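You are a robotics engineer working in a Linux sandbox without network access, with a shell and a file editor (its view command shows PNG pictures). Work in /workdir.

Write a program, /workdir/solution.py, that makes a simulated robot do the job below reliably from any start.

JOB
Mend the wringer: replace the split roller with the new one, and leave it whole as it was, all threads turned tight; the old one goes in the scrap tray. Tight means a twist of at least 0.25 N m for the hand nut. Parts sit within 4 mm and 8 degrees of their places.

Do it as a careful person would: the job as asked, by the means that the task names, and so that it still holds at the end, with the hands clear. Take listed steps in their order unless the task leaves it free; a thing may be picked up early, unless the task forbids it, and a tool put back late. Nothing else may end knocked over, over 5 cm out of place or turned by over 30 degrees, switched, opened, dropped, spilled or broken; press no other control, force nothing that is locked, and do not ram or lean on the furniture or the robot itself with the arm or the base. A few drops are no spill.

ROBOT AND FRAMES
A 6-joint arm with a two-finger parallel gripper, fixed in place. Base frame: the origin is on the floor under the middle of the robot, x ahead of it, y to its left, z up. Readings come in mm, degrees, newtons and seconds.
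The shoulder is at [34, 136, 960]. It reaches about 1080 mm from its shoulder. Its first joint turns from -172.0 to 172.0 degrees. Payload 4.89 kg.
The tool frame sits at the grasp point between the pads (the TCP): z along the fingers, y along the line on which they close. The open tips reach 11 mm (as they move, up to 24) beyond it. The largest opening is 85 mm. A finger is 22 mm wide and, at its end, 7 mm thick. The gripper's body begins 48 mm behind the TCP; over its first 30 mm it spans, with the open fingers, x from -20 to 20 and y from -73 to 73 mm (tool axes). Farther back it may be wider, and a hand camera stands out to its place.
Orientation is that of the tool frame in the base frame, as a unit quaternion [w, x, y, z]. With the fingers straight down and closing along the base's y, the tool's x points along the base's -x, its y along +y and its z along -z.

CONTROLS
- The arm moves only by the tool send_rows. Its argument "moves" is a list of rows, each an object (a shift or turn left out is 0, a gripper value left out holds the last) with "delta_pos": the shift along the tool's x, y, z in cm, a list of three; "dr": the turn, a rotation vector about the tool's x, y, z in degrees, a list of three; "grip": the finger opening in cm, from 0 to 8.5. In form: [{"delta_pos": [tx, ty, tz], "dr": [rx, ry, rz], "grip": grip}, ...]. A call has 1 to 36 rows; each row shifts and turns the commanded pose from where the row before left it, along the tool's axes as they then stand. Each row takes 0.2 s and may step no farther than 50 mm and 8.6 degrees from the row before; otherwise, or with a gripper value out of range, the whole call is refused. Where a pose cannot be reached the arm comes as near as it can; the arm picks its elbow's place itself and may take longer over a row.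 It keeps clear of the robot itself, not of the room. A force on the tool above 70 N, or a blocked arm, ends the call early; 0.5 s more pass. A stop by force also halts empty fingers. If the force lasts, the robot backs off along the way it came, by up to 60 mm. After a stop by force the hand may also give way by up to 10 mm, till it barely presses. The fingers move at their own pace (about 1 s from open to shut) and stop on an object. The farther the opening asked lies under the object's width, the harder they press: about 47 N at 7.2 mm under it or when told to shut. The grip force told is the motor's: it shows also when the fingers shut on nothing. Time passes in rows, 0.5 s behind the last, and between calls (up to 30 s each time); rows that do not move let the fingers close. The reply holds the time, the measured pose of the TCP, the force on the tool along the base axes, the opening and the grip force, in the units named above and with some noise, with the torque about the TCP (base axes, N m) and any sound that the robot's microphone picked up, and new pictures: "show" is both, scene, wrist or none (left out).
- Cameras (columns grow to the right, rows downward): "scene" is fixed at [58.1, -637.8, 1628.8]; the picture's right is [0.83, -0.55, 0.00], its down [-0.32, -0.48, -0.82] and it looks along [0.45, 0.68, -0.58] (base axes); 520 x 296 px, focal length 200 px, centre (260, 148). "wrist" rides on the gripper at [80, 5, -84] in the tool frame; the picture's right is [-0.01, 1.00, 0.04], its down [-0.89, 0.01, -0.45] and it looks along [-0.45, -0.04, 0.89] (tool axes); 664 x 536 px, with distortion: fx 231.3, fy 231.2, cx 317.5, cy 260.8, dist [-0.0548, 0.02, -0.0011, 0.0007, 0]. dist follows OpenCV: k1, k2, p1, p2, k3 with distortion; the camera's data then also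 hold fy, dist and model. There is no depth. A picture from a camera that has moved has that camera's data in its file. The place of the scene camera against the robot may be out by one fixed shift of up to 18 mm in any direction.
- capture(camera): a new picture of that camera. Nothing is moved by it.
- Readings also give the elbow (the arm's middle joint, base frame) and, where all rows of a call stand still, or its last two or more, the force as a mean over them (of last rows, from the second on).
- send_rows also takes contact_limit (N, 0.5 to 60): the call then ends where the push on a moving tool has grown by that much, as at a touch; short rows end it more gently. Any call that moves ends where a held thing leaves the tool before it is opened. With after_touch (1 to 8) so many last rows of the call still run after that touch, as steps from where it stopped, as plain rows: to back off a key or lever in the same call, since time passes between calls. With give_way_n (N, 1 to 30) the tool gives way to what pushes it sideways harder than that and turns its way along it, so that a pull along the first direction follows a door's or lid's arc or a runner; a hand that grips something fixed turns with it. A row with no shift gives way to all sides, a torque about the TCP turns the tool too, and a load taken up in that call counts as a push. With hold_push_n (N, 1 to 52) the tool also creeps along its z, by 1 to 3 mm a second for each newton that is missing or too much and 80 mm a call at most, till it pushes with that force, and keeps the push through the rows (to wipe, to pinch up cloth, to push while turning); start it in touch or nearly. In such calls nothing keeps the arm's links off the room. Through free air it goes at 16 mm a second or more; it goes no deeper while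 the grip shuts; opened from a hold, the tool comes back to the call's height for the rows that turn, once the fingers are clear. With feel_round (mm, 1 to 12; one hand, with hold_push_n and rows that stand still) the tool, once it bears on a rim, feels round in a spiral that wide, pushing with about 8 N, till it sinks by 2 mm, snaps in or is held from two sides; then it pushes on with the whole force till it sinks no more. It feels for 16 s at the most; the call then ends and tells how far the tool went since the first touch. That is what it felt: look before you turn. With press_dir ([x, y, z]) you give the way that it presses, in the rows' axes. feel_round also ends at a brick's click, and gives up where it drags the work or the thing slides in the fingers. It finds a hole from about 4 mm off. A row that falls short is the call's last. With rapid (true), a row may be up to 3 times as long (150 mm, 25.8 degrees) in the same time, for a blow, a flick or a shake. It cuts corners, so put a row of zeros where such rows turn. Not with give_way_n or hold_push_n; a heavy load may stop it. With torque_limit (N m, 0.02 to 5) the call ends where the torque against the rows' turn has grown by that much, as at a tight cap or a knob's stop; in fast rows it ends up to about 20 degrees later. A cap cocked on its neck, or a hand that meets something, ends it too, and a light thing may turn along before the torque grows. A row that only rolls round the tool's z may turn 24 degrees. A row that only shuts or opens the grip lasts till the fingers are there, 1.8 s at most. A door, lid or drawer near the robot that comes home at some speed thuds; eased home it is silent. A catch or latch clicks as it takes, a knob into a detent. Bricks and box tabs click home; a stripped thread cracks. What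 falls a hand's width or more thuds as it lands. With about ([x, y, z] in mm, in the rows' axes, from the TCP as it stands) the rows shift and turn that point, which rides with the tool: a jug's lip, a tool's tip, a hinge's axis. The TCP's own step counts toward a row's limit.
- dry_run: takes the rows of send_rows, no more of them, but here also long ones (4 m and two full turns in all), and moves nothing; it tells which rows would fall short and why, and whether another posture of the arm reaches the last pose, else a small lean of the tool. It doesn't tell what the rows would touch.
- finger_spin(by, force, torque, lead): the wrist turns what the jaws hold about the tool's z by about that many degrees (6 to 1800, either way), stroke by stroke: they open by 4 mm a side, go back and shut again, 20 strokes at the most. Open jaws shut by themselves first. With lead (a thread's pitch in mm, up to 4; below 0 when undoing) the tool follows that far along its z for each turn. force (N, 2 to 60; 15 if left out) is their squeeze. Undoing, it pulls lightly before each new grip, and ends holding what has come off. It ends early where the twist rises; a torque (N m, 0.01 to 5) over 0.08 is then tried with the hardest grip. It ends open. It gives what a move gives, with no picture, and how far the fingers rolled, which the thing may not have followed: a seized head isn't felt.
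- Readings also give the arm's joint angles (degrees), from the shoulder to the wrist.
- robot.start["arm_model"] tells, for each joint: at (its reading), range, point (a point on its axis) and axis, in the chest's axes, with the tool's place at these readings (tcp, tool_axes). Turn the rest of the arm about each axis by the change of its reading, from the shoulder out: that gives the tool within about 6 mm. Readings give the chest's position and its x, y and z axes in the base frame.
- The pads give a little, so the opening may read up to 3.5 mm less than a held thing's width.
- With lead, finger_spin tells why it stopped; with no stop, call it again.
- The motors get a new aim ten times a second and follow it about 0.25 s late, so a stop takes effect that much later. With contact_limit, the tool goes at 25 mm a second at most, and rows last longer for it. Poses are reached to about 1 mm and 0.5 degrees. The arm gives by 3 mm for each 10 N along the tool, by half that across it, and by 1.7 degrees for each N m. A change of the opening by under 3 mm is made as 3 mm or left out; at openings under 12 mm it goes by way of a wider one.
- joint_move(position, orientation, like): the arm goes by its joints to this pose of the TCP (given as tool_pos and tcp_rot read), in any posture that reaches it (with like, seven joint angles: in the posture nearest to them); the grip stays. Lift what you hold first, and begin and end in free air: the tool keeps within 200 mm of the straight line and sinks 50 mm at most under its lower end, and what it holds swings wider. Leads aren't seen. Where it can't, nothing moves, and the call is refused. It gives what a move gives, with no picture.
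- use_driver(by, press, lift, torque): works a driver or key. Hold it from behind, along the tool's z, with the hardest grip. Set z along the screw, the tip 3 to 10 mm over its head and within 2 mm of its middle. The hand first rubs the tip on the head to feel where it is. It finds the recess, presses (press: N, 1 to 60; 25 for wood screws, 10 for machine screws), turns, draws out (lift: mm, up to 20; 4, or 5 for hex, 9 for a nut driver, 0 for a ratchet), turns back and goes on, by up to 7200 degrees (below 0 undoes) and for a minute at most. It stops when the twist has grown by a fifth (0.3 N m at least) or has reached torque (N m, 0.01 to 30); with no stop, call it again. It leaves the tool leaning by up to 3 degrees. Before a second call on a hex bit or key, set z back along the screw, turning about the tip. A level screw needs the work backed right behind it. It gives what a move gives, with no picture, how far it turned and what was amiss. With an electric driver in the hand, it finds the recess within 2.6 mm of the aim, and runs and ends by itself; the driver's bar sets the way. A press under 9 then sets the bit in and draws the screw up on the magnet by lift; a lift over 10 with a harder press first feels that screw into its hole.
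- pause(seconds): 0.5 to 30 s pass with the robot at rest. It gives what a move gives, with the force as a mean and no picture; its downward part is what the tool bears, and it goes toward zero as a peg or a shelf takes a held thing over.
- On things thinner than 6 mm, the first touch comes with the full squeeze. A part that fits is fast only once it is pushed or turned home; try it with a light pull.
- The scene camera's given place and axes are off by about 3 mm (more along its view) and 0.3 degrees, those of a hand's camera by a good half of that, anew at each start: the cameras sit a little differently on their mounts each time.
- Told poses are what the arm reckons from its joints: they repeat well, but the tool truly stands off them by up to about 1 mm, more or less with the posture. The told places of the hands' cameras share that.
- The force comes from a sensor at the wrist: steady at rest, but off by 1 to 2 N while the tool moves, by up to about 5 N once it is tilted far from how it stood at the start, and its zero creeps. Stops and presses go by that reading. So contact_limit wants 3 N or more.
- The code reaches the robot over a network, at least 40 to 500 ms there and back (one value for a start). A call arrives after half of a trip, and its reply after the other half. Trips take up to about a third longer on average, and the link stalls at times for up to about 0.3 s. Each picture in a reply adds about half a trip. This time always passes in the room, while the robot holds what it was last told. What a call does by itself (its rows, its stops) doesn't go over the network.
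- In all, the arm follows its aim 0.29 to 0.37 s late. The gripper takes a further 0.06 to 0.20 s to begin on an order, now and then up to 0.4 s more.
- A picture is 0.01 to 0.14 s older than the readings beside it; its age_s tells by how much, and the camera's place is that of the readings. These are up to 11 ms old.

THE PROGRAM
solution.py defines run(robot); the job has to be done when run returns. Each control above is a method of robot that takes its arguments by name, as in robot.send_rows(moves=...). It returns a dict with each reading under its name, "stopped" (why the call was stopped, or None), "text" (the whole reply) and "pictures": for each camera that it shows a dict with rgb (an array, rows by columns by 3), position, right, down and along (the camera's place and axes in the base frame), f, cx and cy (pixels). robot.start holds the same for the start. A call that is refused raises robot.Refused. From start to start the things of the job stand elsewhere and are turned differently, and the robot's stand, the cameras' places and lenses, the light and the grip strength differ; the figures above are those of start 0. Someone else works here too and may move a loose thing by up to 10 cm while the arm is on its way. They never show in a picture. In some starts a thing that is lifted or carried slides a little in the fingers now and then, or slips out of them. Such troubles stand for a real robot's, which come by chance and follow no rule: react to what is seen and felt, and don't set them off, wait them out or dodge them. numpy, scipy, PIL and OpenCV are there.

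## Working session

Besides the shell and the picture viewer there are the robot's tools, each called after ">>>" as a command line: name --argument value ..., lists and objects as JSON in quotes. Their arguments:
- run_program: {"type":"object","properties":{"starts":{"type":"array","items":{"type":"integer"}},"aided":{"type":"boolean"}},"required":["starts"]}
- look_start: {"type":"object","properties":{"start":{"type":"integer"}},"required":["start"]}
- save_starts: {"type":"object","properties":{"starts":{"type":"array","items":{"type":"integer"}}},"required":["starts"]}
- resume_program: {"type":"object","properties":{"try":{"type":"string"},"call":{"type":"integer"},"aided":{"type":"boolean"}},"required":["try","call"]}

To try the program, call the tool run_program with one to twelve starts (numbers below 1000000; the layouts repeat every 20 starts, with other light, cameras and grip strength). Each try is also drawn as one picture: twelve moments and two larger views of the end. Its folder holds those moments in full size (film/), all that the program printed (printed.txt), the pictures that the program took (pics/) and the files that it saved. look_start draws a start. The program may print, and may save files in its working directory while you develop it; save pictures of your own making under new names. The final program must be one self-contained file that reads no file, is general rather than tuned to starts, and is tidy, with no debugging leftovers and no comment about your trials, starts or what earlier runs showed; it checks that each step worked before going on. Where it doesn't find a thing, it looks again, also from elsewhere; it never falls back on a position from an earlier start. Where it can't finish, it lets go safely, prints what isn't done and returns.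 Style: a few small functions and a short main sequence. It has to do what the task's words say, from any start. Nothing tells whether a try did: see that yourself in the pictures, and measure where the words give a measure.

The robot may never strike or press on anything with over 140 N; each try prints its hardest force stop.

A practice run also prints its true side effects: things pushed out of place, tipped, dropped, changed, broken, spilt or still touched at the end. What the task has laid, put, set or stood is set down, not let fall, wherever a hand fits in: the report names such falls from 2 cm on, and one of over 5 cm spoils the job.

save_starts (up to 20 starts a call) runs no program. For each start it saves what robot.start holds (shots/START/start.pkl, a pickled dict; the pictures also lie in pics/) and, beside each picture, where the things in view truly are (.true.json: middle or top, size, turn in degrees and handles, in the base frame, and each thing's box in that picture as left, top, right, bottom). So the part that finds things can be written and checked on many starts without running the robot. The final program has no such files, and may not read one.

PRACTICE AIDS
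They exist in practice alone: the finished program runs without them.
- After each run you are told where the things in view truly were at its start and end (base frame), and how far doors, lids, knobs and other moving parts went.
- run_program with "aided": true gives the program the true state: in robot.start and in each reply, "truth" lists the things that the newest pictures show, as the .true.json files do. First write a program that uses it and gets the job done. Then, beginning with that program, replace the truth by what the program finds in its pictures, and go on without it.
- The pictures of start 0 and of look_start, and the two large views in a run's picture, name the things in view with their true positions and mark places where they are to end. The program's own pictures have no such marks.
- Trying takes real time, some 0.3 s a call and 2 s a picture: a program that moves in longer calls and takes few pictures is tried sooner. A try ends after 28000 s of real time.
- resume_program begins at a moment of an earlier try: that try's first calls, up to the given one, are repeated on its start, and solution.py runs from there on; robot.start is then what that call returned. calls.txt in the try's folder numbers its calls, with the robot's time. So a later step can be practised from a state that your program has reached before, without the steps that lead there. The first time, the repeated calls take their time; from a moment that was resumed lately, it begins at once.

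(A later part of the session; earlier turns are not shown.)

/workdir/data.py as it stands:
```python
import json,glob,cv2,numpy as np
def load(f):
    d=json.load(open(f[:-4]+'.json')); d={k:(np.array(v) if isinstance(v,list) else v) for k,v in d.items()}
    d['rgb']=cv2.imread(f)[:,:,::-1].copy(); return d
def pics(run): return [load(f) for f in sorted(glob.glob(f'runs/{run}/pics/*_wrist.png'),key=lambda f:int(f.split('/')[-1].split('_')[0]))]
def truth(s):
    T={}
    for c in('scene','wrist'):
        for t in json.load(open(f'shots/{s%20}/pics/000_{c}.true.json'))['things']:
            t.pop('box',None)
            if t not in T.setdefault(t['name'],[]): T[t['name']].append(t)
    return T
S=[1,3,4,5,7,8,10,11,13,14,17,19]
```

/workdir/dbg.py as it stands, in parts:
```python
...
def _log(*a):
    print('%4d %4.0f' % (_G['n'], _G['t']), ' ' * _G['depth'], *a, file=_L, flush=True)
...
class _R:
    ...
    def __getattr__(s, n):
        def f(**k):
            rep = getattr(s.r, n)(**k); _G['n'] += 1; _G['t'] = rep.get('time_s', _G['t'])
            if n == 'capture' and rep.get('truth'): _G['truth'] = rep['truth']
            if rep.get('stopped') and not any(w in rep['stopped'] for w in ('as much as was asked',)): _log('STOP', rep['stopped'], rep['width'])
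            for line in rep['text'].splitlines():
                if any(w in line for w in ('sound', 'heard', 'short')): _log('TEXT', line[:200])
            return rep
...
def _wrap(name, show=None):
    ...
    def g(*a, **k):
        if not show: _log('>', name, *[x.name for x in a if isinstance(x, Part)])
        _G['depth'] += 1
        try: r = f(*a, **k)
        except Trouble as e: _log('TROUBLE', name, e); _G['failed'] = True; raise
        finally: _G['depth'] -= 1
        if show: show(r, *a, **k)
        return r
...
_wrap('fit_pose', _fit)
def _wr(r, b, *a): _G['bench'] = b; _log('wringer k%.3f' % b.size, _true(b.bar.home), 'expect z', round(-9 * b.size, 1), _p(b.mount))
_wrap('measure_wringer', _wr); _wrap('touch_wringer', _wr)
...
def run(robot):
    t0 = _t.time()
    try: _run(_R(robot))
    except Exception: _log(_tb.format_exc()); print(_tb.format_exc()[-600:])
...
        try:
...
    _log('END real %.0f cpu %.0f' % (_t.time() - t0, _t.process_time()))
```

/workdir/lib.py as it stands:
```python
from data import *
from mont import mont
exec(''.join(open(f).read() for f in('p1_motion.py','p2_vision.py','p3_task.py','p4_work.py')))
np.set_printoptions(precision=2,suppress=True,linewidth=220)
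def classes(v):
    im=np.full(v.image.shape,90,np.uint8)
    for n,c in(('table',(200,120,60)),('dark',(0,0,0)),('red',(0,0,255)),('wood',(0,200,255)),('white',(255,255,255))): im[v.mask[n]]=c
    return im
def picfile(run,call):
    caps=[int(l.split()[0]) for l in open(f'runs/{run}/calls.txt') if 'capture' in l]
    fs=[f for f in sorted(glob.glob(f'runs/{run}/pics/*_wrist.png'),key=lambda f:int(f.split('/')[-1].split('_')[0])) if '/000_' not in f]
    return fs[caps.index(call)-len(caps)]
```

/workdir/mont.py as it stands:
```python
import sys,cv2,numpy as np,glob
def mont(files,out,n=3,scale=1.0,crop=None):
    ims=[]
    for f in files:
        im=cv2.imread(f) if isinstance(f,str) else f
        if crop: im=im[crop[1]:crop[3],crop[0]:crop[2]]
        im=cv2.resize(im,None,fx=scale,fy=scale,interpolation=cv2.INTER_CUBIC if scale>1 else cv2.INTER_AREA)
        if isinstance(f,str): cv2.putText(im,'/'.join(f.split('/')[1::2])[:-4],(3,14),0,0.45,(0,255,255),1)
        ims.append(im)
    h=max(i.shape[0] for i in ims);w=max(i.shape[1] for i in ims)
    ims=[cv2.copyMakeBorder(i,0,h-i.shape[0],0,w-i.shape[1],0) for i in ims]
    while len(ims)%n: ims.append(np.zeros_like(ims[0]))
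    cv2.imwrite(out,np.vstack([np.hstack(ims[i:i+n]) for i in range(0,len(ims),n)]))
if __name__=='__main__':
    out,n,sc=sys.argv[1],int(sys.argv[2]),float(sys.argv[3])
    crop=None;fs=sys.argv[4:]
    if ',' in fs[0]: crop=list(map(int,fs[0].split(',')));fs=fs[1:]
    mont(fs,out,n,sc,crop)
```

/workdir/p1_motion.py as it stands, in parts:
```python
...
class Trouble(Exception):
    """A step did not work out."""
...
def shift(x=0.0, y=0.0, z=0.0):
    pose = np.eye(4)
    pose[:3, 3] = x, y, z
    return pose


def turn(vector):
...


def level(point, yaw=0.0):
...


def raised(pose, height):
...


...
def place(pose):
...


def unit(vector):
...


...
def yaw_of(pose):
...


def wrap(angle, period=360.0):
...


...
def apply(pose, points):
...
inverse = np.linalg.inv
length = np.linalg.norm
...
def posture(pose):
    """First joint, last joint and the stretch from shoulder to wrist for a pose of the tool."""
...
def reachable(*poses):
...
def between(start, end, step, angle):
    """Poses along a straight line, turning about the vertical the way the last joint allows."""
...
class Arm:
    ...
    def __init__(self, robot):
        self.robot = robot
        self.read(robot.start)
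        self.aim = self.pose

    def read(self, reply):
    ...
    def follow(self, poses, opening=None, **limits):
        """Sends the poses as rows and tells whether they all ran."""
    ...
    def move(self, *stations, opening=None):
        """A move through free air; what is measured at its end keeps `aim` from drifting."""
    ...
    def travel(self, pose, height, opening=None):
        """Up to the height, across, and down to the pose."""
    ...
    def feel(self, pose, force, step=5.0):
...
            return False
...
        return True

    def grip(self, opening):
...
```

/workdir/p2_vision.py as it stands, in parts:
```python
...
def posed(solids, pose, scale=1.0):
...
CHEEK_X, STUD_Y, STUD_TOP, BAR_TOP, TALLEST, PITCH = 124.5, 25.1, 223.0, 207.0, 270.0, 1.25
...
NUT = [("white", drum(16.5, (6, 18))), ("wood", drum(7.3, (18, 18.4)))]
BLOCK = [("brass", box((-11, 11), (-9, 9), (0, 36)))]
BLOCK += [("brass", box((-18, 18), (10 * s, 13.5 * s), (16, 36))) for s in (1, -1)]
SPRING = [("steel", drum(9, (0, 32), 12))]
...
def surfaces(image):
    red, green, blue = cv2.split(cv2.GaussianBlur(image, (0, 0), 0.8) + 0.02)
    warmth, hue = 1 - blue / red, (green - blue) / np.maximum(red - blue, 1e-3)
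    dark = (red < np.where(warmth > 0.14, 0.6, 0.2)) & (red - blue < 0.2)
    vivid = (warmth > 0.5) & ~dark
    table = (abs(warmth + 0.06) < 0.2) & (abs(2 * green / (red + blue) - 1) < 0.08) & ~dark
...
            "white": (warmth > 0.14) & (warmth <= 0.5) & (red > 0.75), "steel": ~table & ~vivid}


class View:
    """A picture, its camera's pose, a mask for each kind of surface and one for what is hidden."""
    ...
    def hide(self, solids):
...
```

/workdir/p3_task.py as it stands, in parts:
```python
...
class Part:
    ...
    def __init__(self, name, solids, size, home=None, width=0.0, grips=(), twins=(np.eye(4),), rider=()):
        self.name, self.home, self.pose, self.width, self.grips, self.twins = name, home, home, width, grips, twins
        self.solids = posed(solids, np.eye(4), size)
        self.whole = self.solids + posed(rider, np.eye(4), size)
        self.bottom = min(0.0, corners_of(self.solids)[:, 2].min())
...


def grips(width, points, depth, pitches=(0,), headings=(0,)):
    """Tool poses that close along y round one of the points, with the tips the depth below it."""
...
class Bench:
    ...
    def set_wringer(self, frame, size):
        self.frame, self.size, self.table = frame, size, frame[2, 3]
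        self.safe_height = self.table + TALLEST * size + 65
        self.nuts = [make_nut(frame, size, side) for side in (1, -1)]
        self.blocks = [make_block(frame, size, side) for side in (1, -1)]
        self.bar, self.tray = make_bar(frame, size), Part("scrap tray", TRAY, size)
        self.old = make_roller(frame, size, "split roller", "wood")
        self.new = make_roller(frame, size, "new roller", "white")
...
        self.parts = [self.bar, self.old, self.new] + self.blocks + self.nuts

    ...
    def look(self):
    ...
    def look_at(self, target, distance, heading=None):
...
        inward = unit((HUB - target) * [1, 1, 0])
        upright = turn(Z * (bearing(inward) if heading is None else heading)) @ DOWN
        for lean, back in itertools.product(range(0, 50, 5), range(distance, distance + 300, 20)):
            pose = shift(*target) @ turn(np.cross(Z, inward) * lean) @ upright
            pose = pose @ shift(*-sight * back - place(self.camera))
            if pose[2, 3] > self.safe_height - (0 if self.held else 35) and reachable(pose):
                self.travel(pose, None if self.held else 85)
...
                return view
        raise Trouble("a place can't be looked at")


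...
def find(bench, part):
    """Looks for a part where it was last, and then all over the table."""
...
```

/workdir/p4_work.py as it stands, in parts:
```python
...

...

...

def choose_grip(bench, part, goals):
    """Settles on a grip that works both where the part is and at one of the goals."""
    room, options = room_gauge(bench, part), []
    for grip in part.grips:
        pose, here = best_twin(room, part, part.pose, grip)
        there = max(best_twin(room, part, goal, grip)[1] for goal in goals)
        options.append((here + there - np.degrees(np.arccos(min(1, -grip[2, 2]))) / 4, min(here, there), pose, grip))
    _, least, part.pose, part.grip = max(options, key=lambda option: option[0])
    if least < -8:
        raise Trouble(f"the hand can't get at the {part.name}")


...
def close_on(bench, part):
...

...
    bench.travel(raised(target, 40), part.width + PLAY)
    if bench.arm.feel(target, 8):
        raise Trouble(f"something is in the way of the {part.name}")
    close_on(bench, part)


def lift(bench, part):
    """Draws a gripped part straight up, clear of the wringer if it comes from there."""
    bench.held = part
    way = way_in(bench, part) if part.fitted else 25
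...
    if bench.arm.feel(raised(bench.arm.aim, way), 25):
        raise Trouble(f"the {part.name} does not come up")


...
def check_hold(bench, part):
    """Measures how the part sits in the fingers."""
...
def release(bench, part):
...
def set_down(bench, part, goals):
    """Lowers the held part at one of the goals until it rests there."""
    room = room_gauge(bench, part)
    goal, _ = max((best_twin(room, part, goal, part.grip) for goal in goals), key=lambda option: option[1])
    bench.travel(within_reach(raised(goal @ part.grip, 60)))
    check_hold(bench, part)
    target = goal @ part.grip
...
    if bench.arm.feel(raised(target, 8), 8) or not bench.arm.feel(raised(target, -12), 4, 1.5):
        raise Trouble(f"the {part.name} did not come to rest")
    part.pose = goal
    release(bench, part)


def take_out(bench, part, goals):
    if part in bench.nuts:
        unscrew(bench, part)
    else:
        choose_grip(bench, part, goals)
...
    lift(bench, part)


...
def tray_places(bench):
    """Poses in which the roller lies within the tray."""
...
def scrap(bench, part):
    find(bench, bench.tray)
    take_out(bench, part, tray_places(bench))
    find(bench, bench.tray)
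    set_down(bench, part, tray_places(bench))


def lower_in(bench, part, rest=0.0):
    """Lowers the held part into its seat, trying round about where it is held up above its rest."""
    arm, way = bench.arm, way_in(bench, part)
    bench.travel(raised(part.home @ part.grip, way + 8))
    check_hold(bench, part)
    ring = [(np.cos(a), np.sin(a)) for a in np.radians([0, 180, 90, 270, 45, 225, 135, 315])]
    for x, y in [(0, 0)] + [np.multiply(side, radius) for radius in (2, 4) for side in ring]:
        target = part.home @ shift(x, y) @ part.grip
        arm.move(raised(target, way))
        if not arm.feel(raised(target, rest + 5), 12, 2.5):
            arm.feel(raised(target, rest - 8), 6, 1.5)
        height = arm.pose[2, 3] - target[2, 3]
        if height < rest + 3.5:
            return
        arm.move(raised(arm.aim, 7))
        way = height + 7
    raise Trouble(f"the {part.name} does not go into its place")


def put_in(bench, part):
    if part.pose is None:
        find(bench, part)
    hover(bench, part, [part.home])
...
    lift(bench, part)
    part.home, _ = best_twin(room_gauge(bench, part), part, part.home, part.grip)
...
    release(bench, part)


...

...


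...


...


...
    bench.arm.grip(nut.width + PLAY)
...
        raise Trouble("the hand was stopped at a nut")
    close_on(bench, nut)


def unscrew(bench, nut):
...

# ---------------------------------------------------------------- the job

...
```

```bash
cd /workdir && cat > ed.py <<'EOF'
def sub(f,*pairs):
    s=open('/workdir/'+f).read()
    for a,b in zip(pairs[::2],pairs[1::2]):
        assert s.count(a)==1,(f,s.count(a),a[:70]); s=s.replace(a,b)
    open('/workdir/'+f,'w').write(s)
def span(f,a,b,new):
    s=open('/workdir/'+f).read(); i=s.index(a); j=s.index(b,i+1) if b else len(s)
    open('/workdir/'+f,'w').write(s[:i]+new+s[j:])
EOF
python3 - <<'EOF'
from ed import *
sub('p1_motion.py','''                self.aim = self.pose.copy()
                if all(length(row["dr"]) < 0.2 for row in rows):
                    self.aim[:3, :3] = chunk[-1][:3, :3]
                return False''','''                self.aim = self.pose
                return False''',
'''        """Moves until something pushes back, and tells whether it did."""
        return not self.follow(between(self.aim, pose, step, 2.0), contact_limit=force)''',
'''        """Shifts the tool toward the pose until something pushes back, and tells whether it did."""
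        start, way = self.aim, place(pose) - place(self.aim)
        if self.follow(between(start, shift(*way) @ start, step, 2.0), contact_limit=force):
            return False
        self.aim = shift(*unit(way) * (unit(way) @ (place(self.pose) - place(start)))) @ start
        return True''')
sub('p2_vision.py','''    return {"dark": dark, "table": table, "red": vivid & (hue < 0.3), "wood": vivid & (hue >= 0.3) & (hue < 0.8),
            "white": (warmth > 0.14) & (warmth <= 0.5) & (red > 0.75), "steel": ~table & ~vivid}''',
'''    yellowish = (hue >= 0.3) & (hue < 0.8) & ~dark
    return {"dark": dark, "table": table, "red": vivid & (hue < 0.3), "wood": vivid & yellowish,
            "brass": yellowish & (vivid | (warmth > 0.2) & (red < 0.95)),
            "white": (warmth > 0.14) & (warmth <= 0.5) & (red > 0.75), "steel": ~table & ~vivid}''',
'BLOCK = [("wood"','BLOCK = [("brass"','BLOCK += [("wood"','BLOCK += [("brass"')
sub('p3_task.py','''SIGHT = turn(Y * -15)[:3, 2]


''','',
'''        """A view of the target from above, leaning outward as far as the arm needs."""
''','''        """A view of the target from above, past what the hand holds, leaning outward as far as the arm needs."""
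        sight = turn([28 if self.held else 0, -15, 0])[:3, 2]
''','-SIGHT * back','-sight * back',
'''                self.travel(pose, None if self.held else 85)
                return self.look()
''','''                self.travel(pose, None if self.held else 85)
                view = self.look()
                if self.held:
                    view.hide(posed(self.held.whole, self.arm.pose @ inverse(self.held.grip), 1.1))
                return view
''',
'''        self.grip = None
''','''        self.grip, self.fitted = None, True
''','self.new.pose = None','self.new.pose, self.new.fitted = None, False')
span('p4_work.py','def screwed','# ---------------------------------------------------------------- the job','''def hand_on(nut, heading, rise):
    return level(place(nut.home) + Z * rise, heading) @ nut.grip


def plan_strokes(nut):
    """Takes the most upright grip that can turn the nut far enough; returns its headings, anticlockwise."""
    for nut.grip in nut.grips:
        swing = posture(hand_on(nut, 0, 0))[0]
        runs = itertools.groupby(swing + np.arange(12, 349, 8), lambda heading: reachable(
            hand_on(nut, heading, 0), hand_on(nut, heading, 40)))
        headings = max((list(run) for fits, run in runs if fits), key=len, default=[])
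        if len(headings) > 12:
            return headings
    raise Trouble("a hand nut is out of reach")


def stroke(arm, nut, headings, start, end, brisk=True, **limits):
    """Turns the hand about the stud; halfway it rises or sinks with the thread."""
    if brisk and nut.grip is nut.grips[0]:
        headings = headings[:-1:3] + headings[-1:]
    half = len(headings) // 2
    poses = [hand_on(nut, h, start) for h in headings[:half + 1]] + [hand_on(nut, h, end) for h in headings[half:]]
    return arm.follow(between(arm.aim, poses[0], 5, 8) + poses[1:], **limits)


def regrip(bench, nut, headings, rise):
    """Lets go of the nut, swings back to the first of the headings and grips it again."""
    bench.arm.grip(nut.width + PLAY)
    reached = np.argmin(abs(wrap(np.array(headings) - yaw_of(bench.arm.aim))))
    if not stroke(bench.arm, nut, headings[reached::-1], rise, rise):
        raise Trouble("the hand was stopped at a nut")
    close_on(bench, nut)


def unscrew(bench, nut):
    """Undoes the nut until it follows a light pull."""
    arm, headings = bench.arm, plan_strokes(nut)
    lead = PITCH * np.ptp(headings) / 360
    grasp(bench, nut, hand_on(nut, headings[0], 0))
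    for rise in np.arange(lead, 2 * THREAD, lead):
        if not stroke(arm, nut, headings, rise - lead, rise):
            raise Trouble("a hand nut does not turn")
        if rise > 0.8 * THREAD and not arm.feel(raised(arm.aim, 7), 6, 1.5):
            return
        regrip(bench, nut, headings, rise)
    raise Trouble("a hand nut does not come off")


def takes_twist(arm, nut, headings, rise):
    """Turns the nut on in small steps and tells whether it holds against a firm twist."""
    for heading in headings[1:12]:
        arm.follow(between(arm.aim, hand_on(nut, heading, rise), 1, 3))
        if arm.torque[2] > 0.45:
            break
    return arm.torque[2] > 0.33


def tighten(bench, nut):
    arm, headings, rise = bench.arm, plan_strokes(nut)[::-1], THREAD * bench.size
    lead = PITCH * np.ptp(headings) / 360
    grasp(bench, nut, hand_on(nut, headings[0], rise))
    for _ in range(int(2 * THREAD / lead)):
        lower = max(rise - lead, 0)
        if stroke(arm, nut, headings, rise, lower, lower > 0.8, torque_limit=0.17):
            rise = lower
        else:
            regrip(bench, nut, headings, rise)
            if takes_twist(arm, nut, headings, rise):
                return release(bench, nut)
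        regrip(bench, nut, headings, rise)
    raise Trouble("a hand nut does not come tight")


''')
sub('p4_work.py','PLAY = 16.0','PLAY, THREAD = 16.0, 6.3',
'''def grasp(bench, part):
    target = part.pose @ part.grip
    bench.travel(raised(target, 40), part.width + PLAY)''','''def grasp(bench, part, target):
    bench.travel(raised(target, 40), part.width + PLAY)''',
'if part.pose is part.home else 25\n','if part.fitted else 25\n    part.fitted = False\n',
'''    choose_grip(bench, part, goals)
    part.home = part.pose
    grasp(bench, part)
    lift(bench, part)
''','''    if part in bench.nuts:
        unscrew(bench, part)
    else:
        choose_grip(bench, part, goals)
        grasp(bench, part, part.pose @ part.grip)
    lift(bench, part)
''','''    if part in bench.nuts:
        unscrew(bench, part)
    else:
        take_out(bench, part, goals)
''','''    take_out(bench, part, goals)
''',
'''raised(goal @ part.grip, 70)))
    check_hold(bench, part)
    target = goal @ part.grip
    touched = bench.arm.feel(raised(target, 35), 8) or bench.arm.feel(raised(target, 8), 8)
    if touched or not''','''raised(goal @ part.grip, 60)))
    check_hold(bench, part)
    target = goal @ part.grip
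    bench.arm.move(raised(target, 55))
    if bench.arm.feel(raised(target, 8), 8) or not''',
'''    take_out(bench, part, tray_places(bench))
''','''    take_out(bench, part, tray_places(bench))
    find(bench, bench.tray)
''','rest + 5), 8, 4)','rest + 5), 12, 2.5)',
'''    grasp(bench, part)
    lift(bench, part)
    part.home, _''','''    grasp(bench, part, part.pose @ part.grip)
    lift(bench, part)
    part.home, _''',
'''    if part in bench.nuts:
        lower_in(bench, part, 6 * bench.size)
        tighten(bench, part)
    else:
        lower_in(bench, part)
    part.pose = part.home
''','''    lower_in(bench, part, THREAD * bench.size if part in bench.nuts else 0)
    part.pose, part.fitted = part.home, True
''','''            put_in(bench, part)
''','''            put_in(bench, part)
        for nut in bench.nuts[::-1]:
            tighten(bench, nut)
''')
sub('dbg.py',"('contact', 'torque')","('as much as was asked',)",
"    _log('END real","""    if _G.get('failed'):
        try:
            b = _G['bench']; b.look(); b.arm.move(raised(b.arm.aim, 60)); b.held = None if b.arm.width < 10 else b.held
            b.look_at(apply(b.frame, [0, -100, 0]), 460); robot.capture(camera='scene')
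        except Exception as e: _log('post', e)
    _log('END real""","_log('TROUBLE', name, e); raise","_log('TROUBLE', name, e); _G['failed'] = True; raise",
"def _wr(r, b, *a): ","def _wr(r, b, *a): _G['bench'] = b; ")
EOF
./build.sh dbg
```

```text
1004 solution.py
```

>>> run_program --starts '[1,3,4,5,8,10]' --aided true

```text
start 1: the program ran to its end; ended at 306 s after 135 calls; force stops 0; side effects: none; picture: runs/013_start1/film.png
truly, at the start (base frame, mm): new roller middle [788.0, -407.0, 716.0], turned 124.0 degrees; bearing block middle [764.0, -468.0, 822.0], turned -126.0 degrees; top bar middle [700.0, -556.0, 869.0], turned -126.0 degrees; hand nut middle [746.0, -455.0, 886.0], turned -157.0 degrees; split roller middle [700.0, -556.0, 797.0], turned -126.0 degrees; wring scrap top [542.0, -889.0, 701.0], turned -140.0 degrees
truly, at the end (base frame, mm): new roller middle [788.0, -407.0, 716.0], turned 124.0 degrees; bearing block middle [712.0, -256.0, 717.0], turned -126.0 degrees; pressure spring middle [711.0, -255.0, 743.0], turned -126.0 degrees; bearing block middle [404.0, -639.0, 717.0], turned -126.0 degrees; pressure spring middle [404.0, -639.0, 743.0], turned -125.0 degrees; top bar middle [559.0, -454.0, 706.0], turned -126.0 degrees; hand nut middle [669.0, -316.0, 706.0], turned -78.0 degrees; hand nut middle [477.0, -611.0, 706.0], turned -177.0 degrees; split roller middle [700.0, -556.0, 797.0], turned -126.0 degrees; wring scrap top [542.0, -889.0, 701.0], turned -140.0 degrees; wringer crank middle [694.0, -565.0, 758.0], turned to 0.0 degrees (shut 0.0, open 360.0)
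truly, parts that move: wringer crank turns from 0 (shut) to 360 (open) degrees: 0 at the start, 0 to 0 on the way, 0 at the end
Not done: the hand can't get at the split roller

start 3: the program ran to its end; ended at 685 s after 284 calls; force stops 0; side effects: wring block0 is still touched; picture: runs/013_start3/film.png
truly, at the start (base frame, mm): new roller middle [473.0, -597.0, 736.0], turned -21.0 degrees; bearing block middle [526.0, -691.0, 849.0], turned -148.0 degrees; pressure spring middle [526.0, -691.0, 876.0], turned -148.0 degrees; top bar middle [428.0, -753.0, 900.0], turned -148.0 degrees; hand nut middle [514.0, -672.0, 919.0], turned 110.0 degrees; split roller middle [428.0, -753.0, 822.0], turned -148.0 degrees; wring scrap top [208.0, -977.0, 720.0], turned -148.0 degrees
truly, at the end (base frame, mm): new roller middle [429.0, -753.0, 822.0], turned -148.0 degrees; bearing block middle [561.0, -526.0, 1016.0], turned -155.0 degrees; pressure spring middle [560.0, -524.0, 1044.0], turned -155.0 degrees; bearing block middle [329.0, -815.0, 849.0], turned -148.0 degrees; pressure spring middle [330.0, -815.0, 876.0], turned -148.0 degrees; top bar middle [219.0, -654.0, 725.0], turned -148.0 degrees; hand nut middle [464.0, -506.0, 725.0], turned 165.0 degrees; hand nut middle [98.0, -798.0, 725.0], turned -53.0 degrees; split roller middle [216.0, -963.0, 740.0], turned 123.0 degrees; roller cradle middle [718.0, -541.0, 729.0], turned 70.0 degrees; wringer crank middle [418.0, -759.0, 781.0], turned to 0.0 degrees (shut 0.0, open 360.0); leaflet middle [828.0, -808.0, 852.0], turned -132.0 degrees
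truly, parts that move: wringer crank turns from 0 (shut) to 360 (open) degrees: 0 at the start, 0 to 0 on the way, 0 at the end
Not done: the bearing block does not go into its place

start 4: the program ran to its end; ended at 430 s after 162 calls; force stops 0; side effects: wring split is still touched; picture: runs/013_start4/film.png
truly, at the start (base frame, mm): new roller middle [502.0, -469.0, 791.0], turned 38.0 degrees; bearing block middle [704.0, -430.0, 913.0], turned -134.0 degrees; pressure spring middle [704.0, -430.0, 942.0], turned -134.0 degrees; bearing block middle [532.0, -609.0, 913.0], turned -134.0 degrees; pressure spring middle [532.0, -609.0, 942.0], turned -134.0 degrees; top bar middle [618.0, -520.0, 967.0], turned -134.0 degrees; hand nut middle [686.0, -413.0, 987.0], turned -103.0 degrees; hand nut middle [550.0, -627.0, 986.0], turned -134.0 degrees; split roller middle [618.0, -520.0, 884.0], turned -134.0 degrees; wring scrap top [403.0, -843.0, 775.0], turned -146.0 degrees
truly, at the end (base frame, mm): new roller middle [502.0, -469.0, 791.0], turned 38.0 degrees; bearing block middle [334.0, -511.0, 793.0], turned -134.0 degrees; pressure spring middle [335.0, -510.0, 822.0], turned -134.0 degrees; top bar middle [619.0, -237.0, 780.0], turned -134.0 degrees; hand nut middle [481.0, -388.0, 780.0], turned -58.0 degrees; hand nut middle [391.0, -461.0, 780.0], turned -120.0 degrees; split roller middle [541.0, -718.0, 1063.0], turned -121.0 degrees; wringer crank middle [609.0, -529.0, 840.0], turned to 0.0 degrees (shut 0.0, open 360.0); scrap tray middle [403.0, -843.0, 785.0], turned -146.0 degrees
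truly, parts that move: wringer crank turns from 0 (shut) to 360 (open) degrees: 0 at the start, 0 to 0 on the way, 0 at the end
Not done: the split roller did not come to rest

start 5: the program ran to its end; ended at 399 s after 181 calls; force stops 0; side effects: none; picture: runs/013_start5/film.png
truly, at the start (base frame, mm): new roller middle [795.0, -99.0, 724.0], turned -124.0 degrees; bearing block middle [614.0, 57.0, 837.0], turned -97.0 degrees; bearing block middle [588.0, -173.0, 837.0], turned -97.0 degrees; top bar middle [601.0, -58.0, 888.0], turned -97.0 degrees; hand nut middle [591.0, 60.0, 905.0], turned -97.0 degrees; hand nut middle [611.0, -176.0, 905.0], turned -97.0 degrees; split roller middle [601.0, -58.0, 810.0], turned -97.0 degrees; wring scrap top [522.0, -358.0, 708.0], turned -67.0 degrees; wringer crank middle [600.0, -70.0, 769.0], turned to 0.0 degrees (shut 0.0, open 360.0)
truly, at the end (base frame, mm): new roller middle [600.0, -59.0, 810.0], turned 83.0 degrees; bearing block middle [427.0, 229.0, 725.0], turned -96.0 degrees; pressure spring middle [427.0, 229.0, 753.0], turned -96.0 degrees; bearing block middle [366.0, -256.0, 725.0], turned -98.0 degrees; pressure spring middle [603.0, -233.0, 712.0], turned -19.0 degrees; top bar middle [420.0, -12.0, 713.0], turned -97.0 degrees; hand nut middle [476.0, 168.0, 713.0], turned -48.0 degrees; hand nut middle [434.0, -200.0, 713.0], turned -53.0 degrees; split roller middle [531.0, -373.0, 728.0], turned 23.0 degrees; wring scrap top [522.0, -358.0, 708.0], turned -67.0 degrees; wringer crank middle [600.0, -70.0, 769.0], turned to 0.0 degrees (shut 0.0, open 360.0)
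truly, parts that move: wringer crank turns from 0 (shut) to 360 (open) degrees: 0 at the start, 0 to 0 on the way, 0 at the end
Not done: a move was stopped (stopped in row 4: the held thing left the tool; the commanded pose is now the measured one)

start 8: the program ran to its end; ended at 59 s after 26 calls; force stops 0; side effects: none; picture: runs/013_start8/film.png
truly, at the start (base frame, mm): new roller middle [652.0, -530.0, 789.0], turned -25.0 degrees; bearing block middle [633.0, -618.0, 910.0], turned -141.0 degrees; bearing block middle [441.0, -772.0, 910.0], turned -141.0 degrees; top bar middle [537.0, -695.0, 964.0], turned -141.0 degrees; hand nut middle [617.0, -599.0, 983.0], turned -82.0 degrees; hand nut middle [456.0, -791.0, 982.0], turned 1.0 degrees; split roller middle [537.0, -695.0, 881.0], turned -141.0 degrees; wring scrap top [207.0, -851.0, 772.0], turned -159.0 degrees
truly, at the end (base frame, mm): new roller middle [652.0, -530.0, 789.0], turned -25.0 degrees; bearing block middle [633.0, -618.0, 910.0], turned -141.0 degrees; pressure spring middle [633.0, -618.0, 939.0], turned -141.0 degrees; bearing block middle [441.0, -772.0, 910.0], turned -141.0 degrees; top bar middle [537.0, -695.0, 964.0], turned -141.0 degrees; hand nut middle [617.0, -599.0, 983.0], turned -82.0 degrees; hand nut middle [456.0, -791.0, 982.0], turned 1.0 degrees; split roller middle [537.0, -695.0, 881.0], turned -141.0 degrees; wring scrap top [207.0, -851.0, 772.0], turned -159.0 degrees
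Not done: the top bar is not where it was seen

start 10: the program ran to its end; ended at 796 s after 313 calls; force stops 0; side effects: none; picture: runs/013_start10/film.png
truly, at the start (base frame, mm): new roller middle [826.0, -265.0, 803.0], turned -54.0 degrees; bearing block middle [580.0, -539.0, 941.0], turned -139.0 degrees; bearing block middle [366.0, -721.0, 941.0], turned -139.0 degrees; pressure spring middle [366.0, -721.0, 974.0], turned -139.0 degrees; top bar middle [473.0, -630.0, 1002.0], turned -139.0 degrees; hand nut middle [561.0, -517.0, 1024.0], turned 95.0 degrees; split roller middle [473.0, -630.0, 908.0], turned -139.0 degrees; wring scrap top [73.0, -853.0, 784.0], turned -141.0 degrees
truly, at the end (base frame, mm): new roller middle [473.0, -631.0, 908.0], turned -139.0 degrees; bearing block middle [580.0, -538.0, 941.0], turned -140.0 degrees; pressure spring middle [581.0, -538.0, 974.0], turned -140.0 degrees; bearing block middle [367.0, -722.0, 941.0], turned -140.0 degrees; pressure spring middle [367.0, -722.0, 974.0], turned -138.0 degrees; top bar middle [474.0, -630.0, 1002.0], turned -140.0 degrees; hand nut middle [561.0, -517.0, 1023.0], turned -124.0 degrees; hand nut middle [384.0, -743.0, 1023.0], turned 99.0 degrees; split roller middle [80.0, -855.0, 808.0], turned -51.0 degrees; wring scrap top [72.0, -853.0, 784.0], turned -141.0 degrees; wringer crank middle [462.0, -639.0, 858.0], turned to 0.0 degrees (shut 0.0, open 360.0)
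truly, parts that move: wringer crank turns from 0 (shut) to 360 (open) degrees: 0 at the start, 0 to 0 on the way, 0 at the end
```

```bash
cd /workdir; grep -h -E "wringer k|END|exact" runs/013_*/log.txt | cut -c1-130; echo; tail -n 12 runs/013_start8/log.txt | cut -c1-150; echo; tail -n 14 runs/013_start4/log.txt | cut -c1-150; echo; tail -n 14 runs/013_start5/log.txt | cut -c1-190; echo; grep -n "put_in bearing" runs/013_start3/log.txt; tail -n 36 runs/013_start3/log.txt | head -n 18| cut -c1-150
```

```text
  14   22   exact q0.65
  14   22  wringer k0.872 top bar err [  0.7   0.3 -11.4] yaw 0.5 expect z -7.8 [ 0.9 -0.3 -0.   0.1  0.4 -0. ]
  17   32  wringer k0.872 top bar err [ 0.7  0.3 -8.1] yaw 0.5 expect z -7.8 [ 0.9  1.3 -3.   0.1  0.4 -0. ]
 134  305  END real 224 cpu 4
  14   26   exact q0.67
  14   26  wringer k1.128 top bar err [ 0.1 -0.1 -9.1] yaw -0.5 expect z -10.2 [ 2.8  0.9  0.7  0.2  0.  -0.2]
  17   37  wringer k1.128 top bar err [ 0.1 -0.1 -9.3] yaw -0.5 expect z -10.2 [ 2.8  0.8  0.9  0.2  0.  -0.2]
 313  795  END real 575 cpu 8
  14   23   exact q0.64
  14   23  wringer k0.933 top bar err [-0.3  0.6 -5.7] yaw -0.2 expect z -8.4 [ 1.6 -1.3 -0.7  0.   0.3 -0.1]
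  17   34  wringer k0.933 top bar err [-0.3  0.6 -8.6] yaw -0.2 expect z -8.4 [ 1.6 -2.5  1.9  0.   0.3 -0.1]
 283  684  END real 512 cpu 8
  14   26   exact q0.61
  14   26  wringer k0.992 top bar err [ 0.4  0.5 -5.4] yaw 0.4 expect z -8.9 [ 1.2  1.4  1.1  0.   0.3 -0.1]
  17   38  wringer k0.992 top bar err [ 0.4  0.5 -7.7] yaw 0.4 expect z -8.9 [ 1.3  0.4  3.1  0.   0.3 -0.1]
 161  429  END real 294 cpu 5
  14   19   exact q0.69
  14   19  wringer k0.925 top bar err [-0.1 -0.2 -4.5] yaw 0.4 expect z -8.3 [1.4 1.7 1.2 0.  0.3 0. ]
  17   29  wringer k0.925 top bar err [-0.1 -0.2 -8.7] yaw 0.4 expect z -8.3 [ 1.4 -0.3  4.8  0.   0.3  0. ]
 180  398  END real 286 cpu 7
  14   11   exact q0.52
  14   11  wringer k0.728 hand nut err [-223.7  224.7  211.2] yaw 37.6 expect z -6.6 [-0.  0. -0. -0. -0.  0.]
  25   58  END real 34 cpu 1

   5    4   TEXT out of reach, approached as far as the arm can: row 1 (row 1: the arm would meet the robot's body; short by 21.0 mm and 0.0 degrees)
   7    6   TEXT out of reach, approached as far as the arm can: row 1 (row 1: the arm would meet the robot's body; short by 38.0 mm and 0.0 degrees)
   9    8   TEXT out of reach, approached as far as the arm can: row 1 (row 1: the arm would meet the robot's body; short by 26.0 mm and 0.0 degrees)
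  11    9   TEXT out of reach, approached as far as the arm can: row 1 (row 1: the arm would meet the robot's body; short by 42.0 mm and 0.0 degrees)
  13   11   TEXT out of reach, approached as far as the arm can: row 1 (row 1: the arm would meet the robot's body; short by 42.0 mm and 0.0 degrees)
  14   11   exact q0.52
  14   11  wringer k0.728 hand nut err [-223.7  224.7  211.2] yaw 37.6 expect z -6.6 [-0.  0. -0. -0. -0.  0.]
  15   13   TEXT out of reach, approached as far as the arm can: row 1 (row 1: the arm would meet the robot's body; short by 41.0 mm and 0.0 degrees)
  21   55   feel (4, 1.0) False [-78.6 146.8 -20.5] [-0.2 -0.2  0. ] w 20.3
  21   55   TROUBLE touch_wringer the top bar is not where it was seen
  24   58  TEXT out of reach, approached as far as the arm can: row 1 (row 1: the arm would meet the robot's body; short by 45.0 mm and 0.0 degrees)
  25   58  END real 34 cpu 1

 151  411    fit#7 [ 6.1 -1.9  7.6  0.  -0.   0. ] q0.95 scrap tray err [ 4.   4.6 -5.6] yaw 0.0
 151  411   > set_down split roller
 152  415    TEXT out of reach, approached as far as the arm can: row 8 (row 8: joint 3 at its end (1 is at the shoulder); short by 11.0 mm and 7.0 de
 153  415    fit#8 [-0.   0.9 -1.3 -0.  -0.1  0.2] q0.80 split roller err [-0.6 -0.  -0.7] yaw 0.4
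 154  417    TEXT out of reach, approached as far as the arm can: row 1 (row 1: joint 3 at its end (1 is at the shoulder); short by 32.0 mm and 4.0 de
 155  420    TEXT out of reach, approached as far as the arm can: row 7 (row 7: joint 3 at its end (1 is at the shoulder); short by 6.0 mm and 0.0 deg
 156  422    TEXT out of reach, approached as far as the arm can: row 5 (row 5: joint 3 at its end (1 is at the shoulder); short by 6.0 mm and 0.0 deg
 156  422    feel (8,) False [141.6 109.7 238.8] [-0.2  0.3 -1.5] w 41.4
 157  425    feel (4, 1.5) False [138.8 106.9 239.9] [ 0.   0.  -1.8] w 41.4
 157  425    TROUBLE set_down the split roller did not come to rest
 157  425   TROUBLE scrap the split roller did not come to rest
 159  427  TEXT out of reach, approached as far as the arm can: row 2 (row 2: joint 3 at its end (1 is at the shoulder); short by 31.0 mm and 0.0 degr
 160  429  TEXT out of reach, approached as far as the arm can: row 1 (row 1: joint 3 at its end (1 is at the shoulder); short by 32.0 mm and 0.0 degr
 161  429  END real 294 cpu 5

 163  364    fit#11 [-1.4  0.3  0.2  0.   1.   0.1] q0.93 new roller err [-0.2  0.4  0.3] yaw -0.2
 166  377    feel (12, 2.5) False [-0.5 -1.   0.6] [ 1.   5.5 -3.1] w 38.9
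 167  378    feel (6, 1.5) True [-0.4 -1.  10.8] [ 0.7  3.9 -5.8] w 38.9
 169  380  > put_in bearing block
 169  380   grip [ -7.   -0.   45.4  -9.4  -0.  179.8] tool z [ 0.1  -0.01 -0.99] [-63. -56. 252.]
 171  386   fit#12 [ 0.  -0.1 -0.2 -0.   0.   0.3] q0.87 bearing block err [ -0.8  -0.4 -20.7] yaw -0.2
 173  390   feel (8,) False [ 0.3 -1.1 -0.3] [-0.1  0.1 -0.7] w 40.9
 174  392   grip 0 25.2 [-0.1 -0.1 -1. ] tq before 0.01
 175  393   feel (25,) False [ 0.2 -0.6 -0.2] [-0.4 -0.1 -3.2] w 25.2
 175  393   > lower_in bearing block
 176  395    STOP stopped in row 4: the held thing left the tool; the commanded pose is now the measured one 0.0
 176  395    TROUBLE lower_in a move was stopped (stopped in row 4: the held thing left the tool; the commanded pose is now the measured one)
 176  395   TROUBLE put_in a move was stopped (stopped in row 4: the held thing left the tool; the commanded pose is now the measured one)
 180  398  END real 286 cpu 7

104: 205  548  > put_in bearing block
114: 219  583  > put_in bearing block
 207  554   fit#12 [-0.8 -0.1 -0.5  0.   0.   0.4] q0.91 bearing block err [ -0.8  -0.5 -22.4] yaw 0.3
 209  558   feel (8,) False [0.5 0.5 0.6] [ 0.2 -0.1 -0.9] w 41.3
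 210  560   grip 0 25.1 [ 0.1 -0.2 -0.9] tq before 0.02
 211  562   feel (25,) False [0.6 0.5 0.1] [-0.1 -0.1 -2.3] w 25.1
 211  562   > lower_in bearing block
 213  567    fit#13 [-0.2 -0.5 -0.3  0.2  1.7  0. ] q0.73 bearing block err [ -0.2   0.4 -22.2] yaw 0.8
 216  578    feel (12, 2.5) False [ 0.  -1.   1.5] [ 0.4  0.  -1.5] w 25.1
 217  580    feel (6, 1.5) True [ 0.1 -1.   8.3] [ 0.8 -0.1 -0.4] w 25.1
 219  583  > put_in bearing block
 219  583   grip [-6.9  0.  45.6 -0.  -6.   0. ] tool z [-0.06  0.09 -0.99] [-57.   1. 635.]
 221  588   fit#14 [ 0.8  0.2 -0.2 -0.  -0.   0.1] q0.73 bearing block err [ -0.7   0.3 -22.1] yaw -0.1
 223  592   feel (8,) False [-0.5  0.3  0.6] [ 0.2  0.1 -0.8] w 41.3
 224  594   grip 0 25.1 [-0.7  0.5 -1.1] tq before 0.01
 225  596   feel (25,) False [0.  0.5 0.3] [-0.2  0.3 -3.8] w 25.1
 225  596   > lower_in bearing block
 227  600    fit#15 [-0.8  0.6 -0.4 -0.2 -2.1  0.3] q0.71 bearing block err [ -0.8   0.5 -21.7] yaw 0.1
 230  611    feel (12, 2.5) True [-0.1 -0.5  7. ] [ 2.7 -4.1 -3.5] w 25.1
 233  614    feel (12, 2.5) True [ 0.7 -2.2 13.3] [ 5.3 -8.8 -7.5] w 25.1
```

```bash
cd /workdir && python3 - <<'EOF'
from lib import *
fs=[picfile('013_start8',2),picfile('013_start8',4),picfile('013_start4',151),picfile('013_start4',153),picfile('013_start5',177),picfile('013_start5',180)]
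mont(fs,'v/a.png',3,.75)
import pickle
for f in fs[:4]:
    s=f.split('start')[1].split('/')[0]; d=pickle.load(open(f'shots/{s}/start.pkl','rb'));cam=inverse(shift(*d['tool_pos'])@turn(Y*180))@View(d['pictures']['wrist']).eye
    P=View(load(f)).eye@inverse(cam); print(place(P),P[:3,0],P[:3,2],posture(P))
print(d.keys())
EOF
sed -n '122,140p' runs/013_start3/log.txt | cut -c1-100; sed -n '/scrap split/,+8p' runs/013_start4/log.txt | cut -c1-150
```

```text
 230  611    feel (12, 2.5) True [-0.1 -0.5  7. ] [ 2.7 -4.1 -3.5] w 25.1
 233  614    feel (12, 2.5) True [ 0.7 -2.2 13.3] [ 5.3 -8.8 -7.5] w 25.1
 236  619    feel (12, 2.5) True [-1.   1.1  7.1] [-3.   2.  -0.8] w 25.1
 239  624    feel (12, 2.5) True [0.9 0.2 7.8] [1.1 0.2 0.3] w 25.1
 242  628    feel (12, 2.5) True [-1.8 -1.4  6.9] [-4.6 -2.2 -1.3] w 25.1
 245  632    feel (12, 2.5) True [ 1.7 -0.9 13.2] [ 5.8 -9.6 -7.2] w 25.1
 248  637    feel (12, 2.5) True [-2.1  0.1  7.4] [-0.7 -0.4 -1.5] w 25.1
 251  641    feel (12, 2.5) True [-0.   0.8  7.5] [ 0.5  2.4 -0.8] w 25.1
 254  646    feel (12, 2.5) True [-0.5 -2.4  7. ] [-1.  -2.5 -1.8] w 25.1
 257  650    feel (12, 2.5) True [ 1.9 -3.5 12.5] [-0.1  0.3 -2.2] w 25.1
 260  654    feel (12, 2.5) True [-1.9  2.6 14.4] [-0.8  0.4 -2.7] w 25.1
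 263  658    feel (12, 2.5) True [ 2.3  1.2 11.9] [ 1.1  0.6 -2.7] w 25.1
 266  662    feel (12, 2.5) True [-3.2 -3.  16.9] [-1.2  0.6 -3.3] w 25.1
 269  666    feel (12, 2.5) True [ 2.8 -1.6 21.2] [ 0.4  0.1 -2.8] w 25.1
 272  670    feel (12, 2.5) True [-3.8  0.  20.6] [-0.7 -0.7 -2.8] w 25.1
 275  675    feel (12, 2.5) True [ 0.5  2.  17. ] [ 2.6  4.7 -4.9] w 25.1
 278  679    feel (12, 2.5) True [-1.  -4.3 21.3] [ 2.6 -6.1 -5.4] w 25.1
 279  680    TROUBLE lower_in the bearing block does not go into its place
 279  680   TROUBLE put_in the bearing block does not go into its place
 143  383  > scrap split roller
 143  383   > find scrap tray
 145  390    fit#6 [ 3.   1.7  3.1 -0.  -0.   0. ] q0.89 scrap tray err [  1.2  -1.2 -10. ] yaw 0.0
 145  390   grip [ -2.1   0.   12.1  -0.  -10.    0. ] tool z [ 0.12  0.13 -0.98] [-56.  77. 676.]
 147  399   feel (8,) False [ 0.  -0.  -0.1] [-0.3  0.2  1.8] w 58.1
 148  401   grip 0 41.4 [-0.2  0.1  1.6] tq before -0.02
 149  407   feel (25,) False [1.3 0.8 0.1] [ 0.1 -0.3 -2.8] w 41.4
 149  407   > find scrap tray
 151  411    fit#7 [ 6.1 -1.9  7.6  0.  -0.   0. ] q0.95 scrap tray err [ 4.   4.6 -5.6] yaw 0.0Traceback (most recent call last):
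  File "<stdin>", line 2, in <module>
  File "/workdir/lib.py", line 12, in picfile
    return fs[caps.index(call)-len(caps)]
           ~~^^^^^^^^^^^^^^^^^^^^^^^^^^^^
IndexError: list index out of range
```

View /workdir/v/a.png

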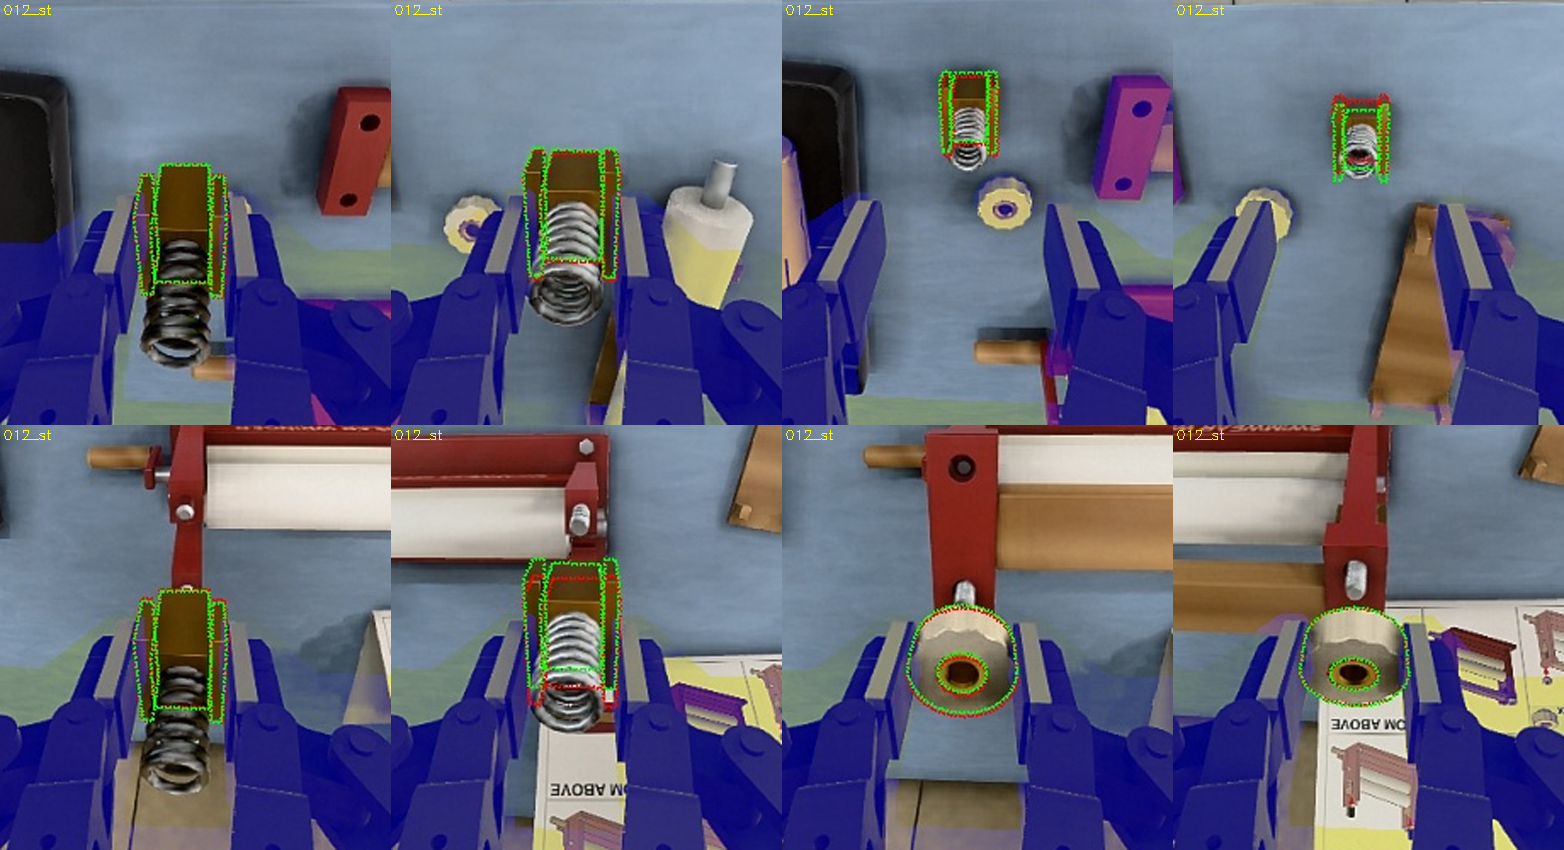

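```bash
cd /workdir && rm v/a.png; sed -i 's/fs\[caps.index(call)-len(caps)\]/fs[caps.index(call)]/' lib.py && python3 - <<'EOF'
from lib import *
fs=[picfile('013_start8',2),picfile('013_start8',4),picfile('013_start4',151),picfile('013_start4',153),picfile('013_start5',177),picfile('013_start5',180)]
mont(fs,'v/a.png',3,.7)
import pickle
for f in fs[:4]:
    s=f.split('start')[1].split('/')[0]; d=pickle.load(open(f'shots/{s}/start.pkl','rb'));cam=inverse(shift(*d['tool_pos'])@turn(Y*180))@View(d['pictures']['wrist']).eye
    P=View(load(f)).eye@inverse(cam); print(place(P),P[:3,0],P[:3,2],np.round(posture(P)))
print(d.keys())
EOF
```

```text
[  -9.3  -474.46 1200.6 ] [-1. -0. -0.] [ 0.  0. -1.] [-115. -115.  602.]
[  -9.3  -474.36 1200.7 ] [-1. -0. -0.] [ 0.  0. -1.] [-115. -115.  602.]
[ 592.56 -646.75 1112.85] [-0.37  0.91 -0.17] [ 0.07 -0.16 -0.99] [-59.   8. 783.]
[ 530.79 -694.25 1109.5 ] [ 0.48  0.87 -0.07] [-0.03 -0.06 -1.  ] [-64.  55. 816.]
dict_keys(['stopped', 'text', 'time_s', 'tool_pos', 'tcp_rot', 'wrist_force', 'ft_torque', 'width', 'grasp_force', 'joint angles', 'elbow', 'chest position', 'chest axes', 'pictures', 'arm_model'])
```

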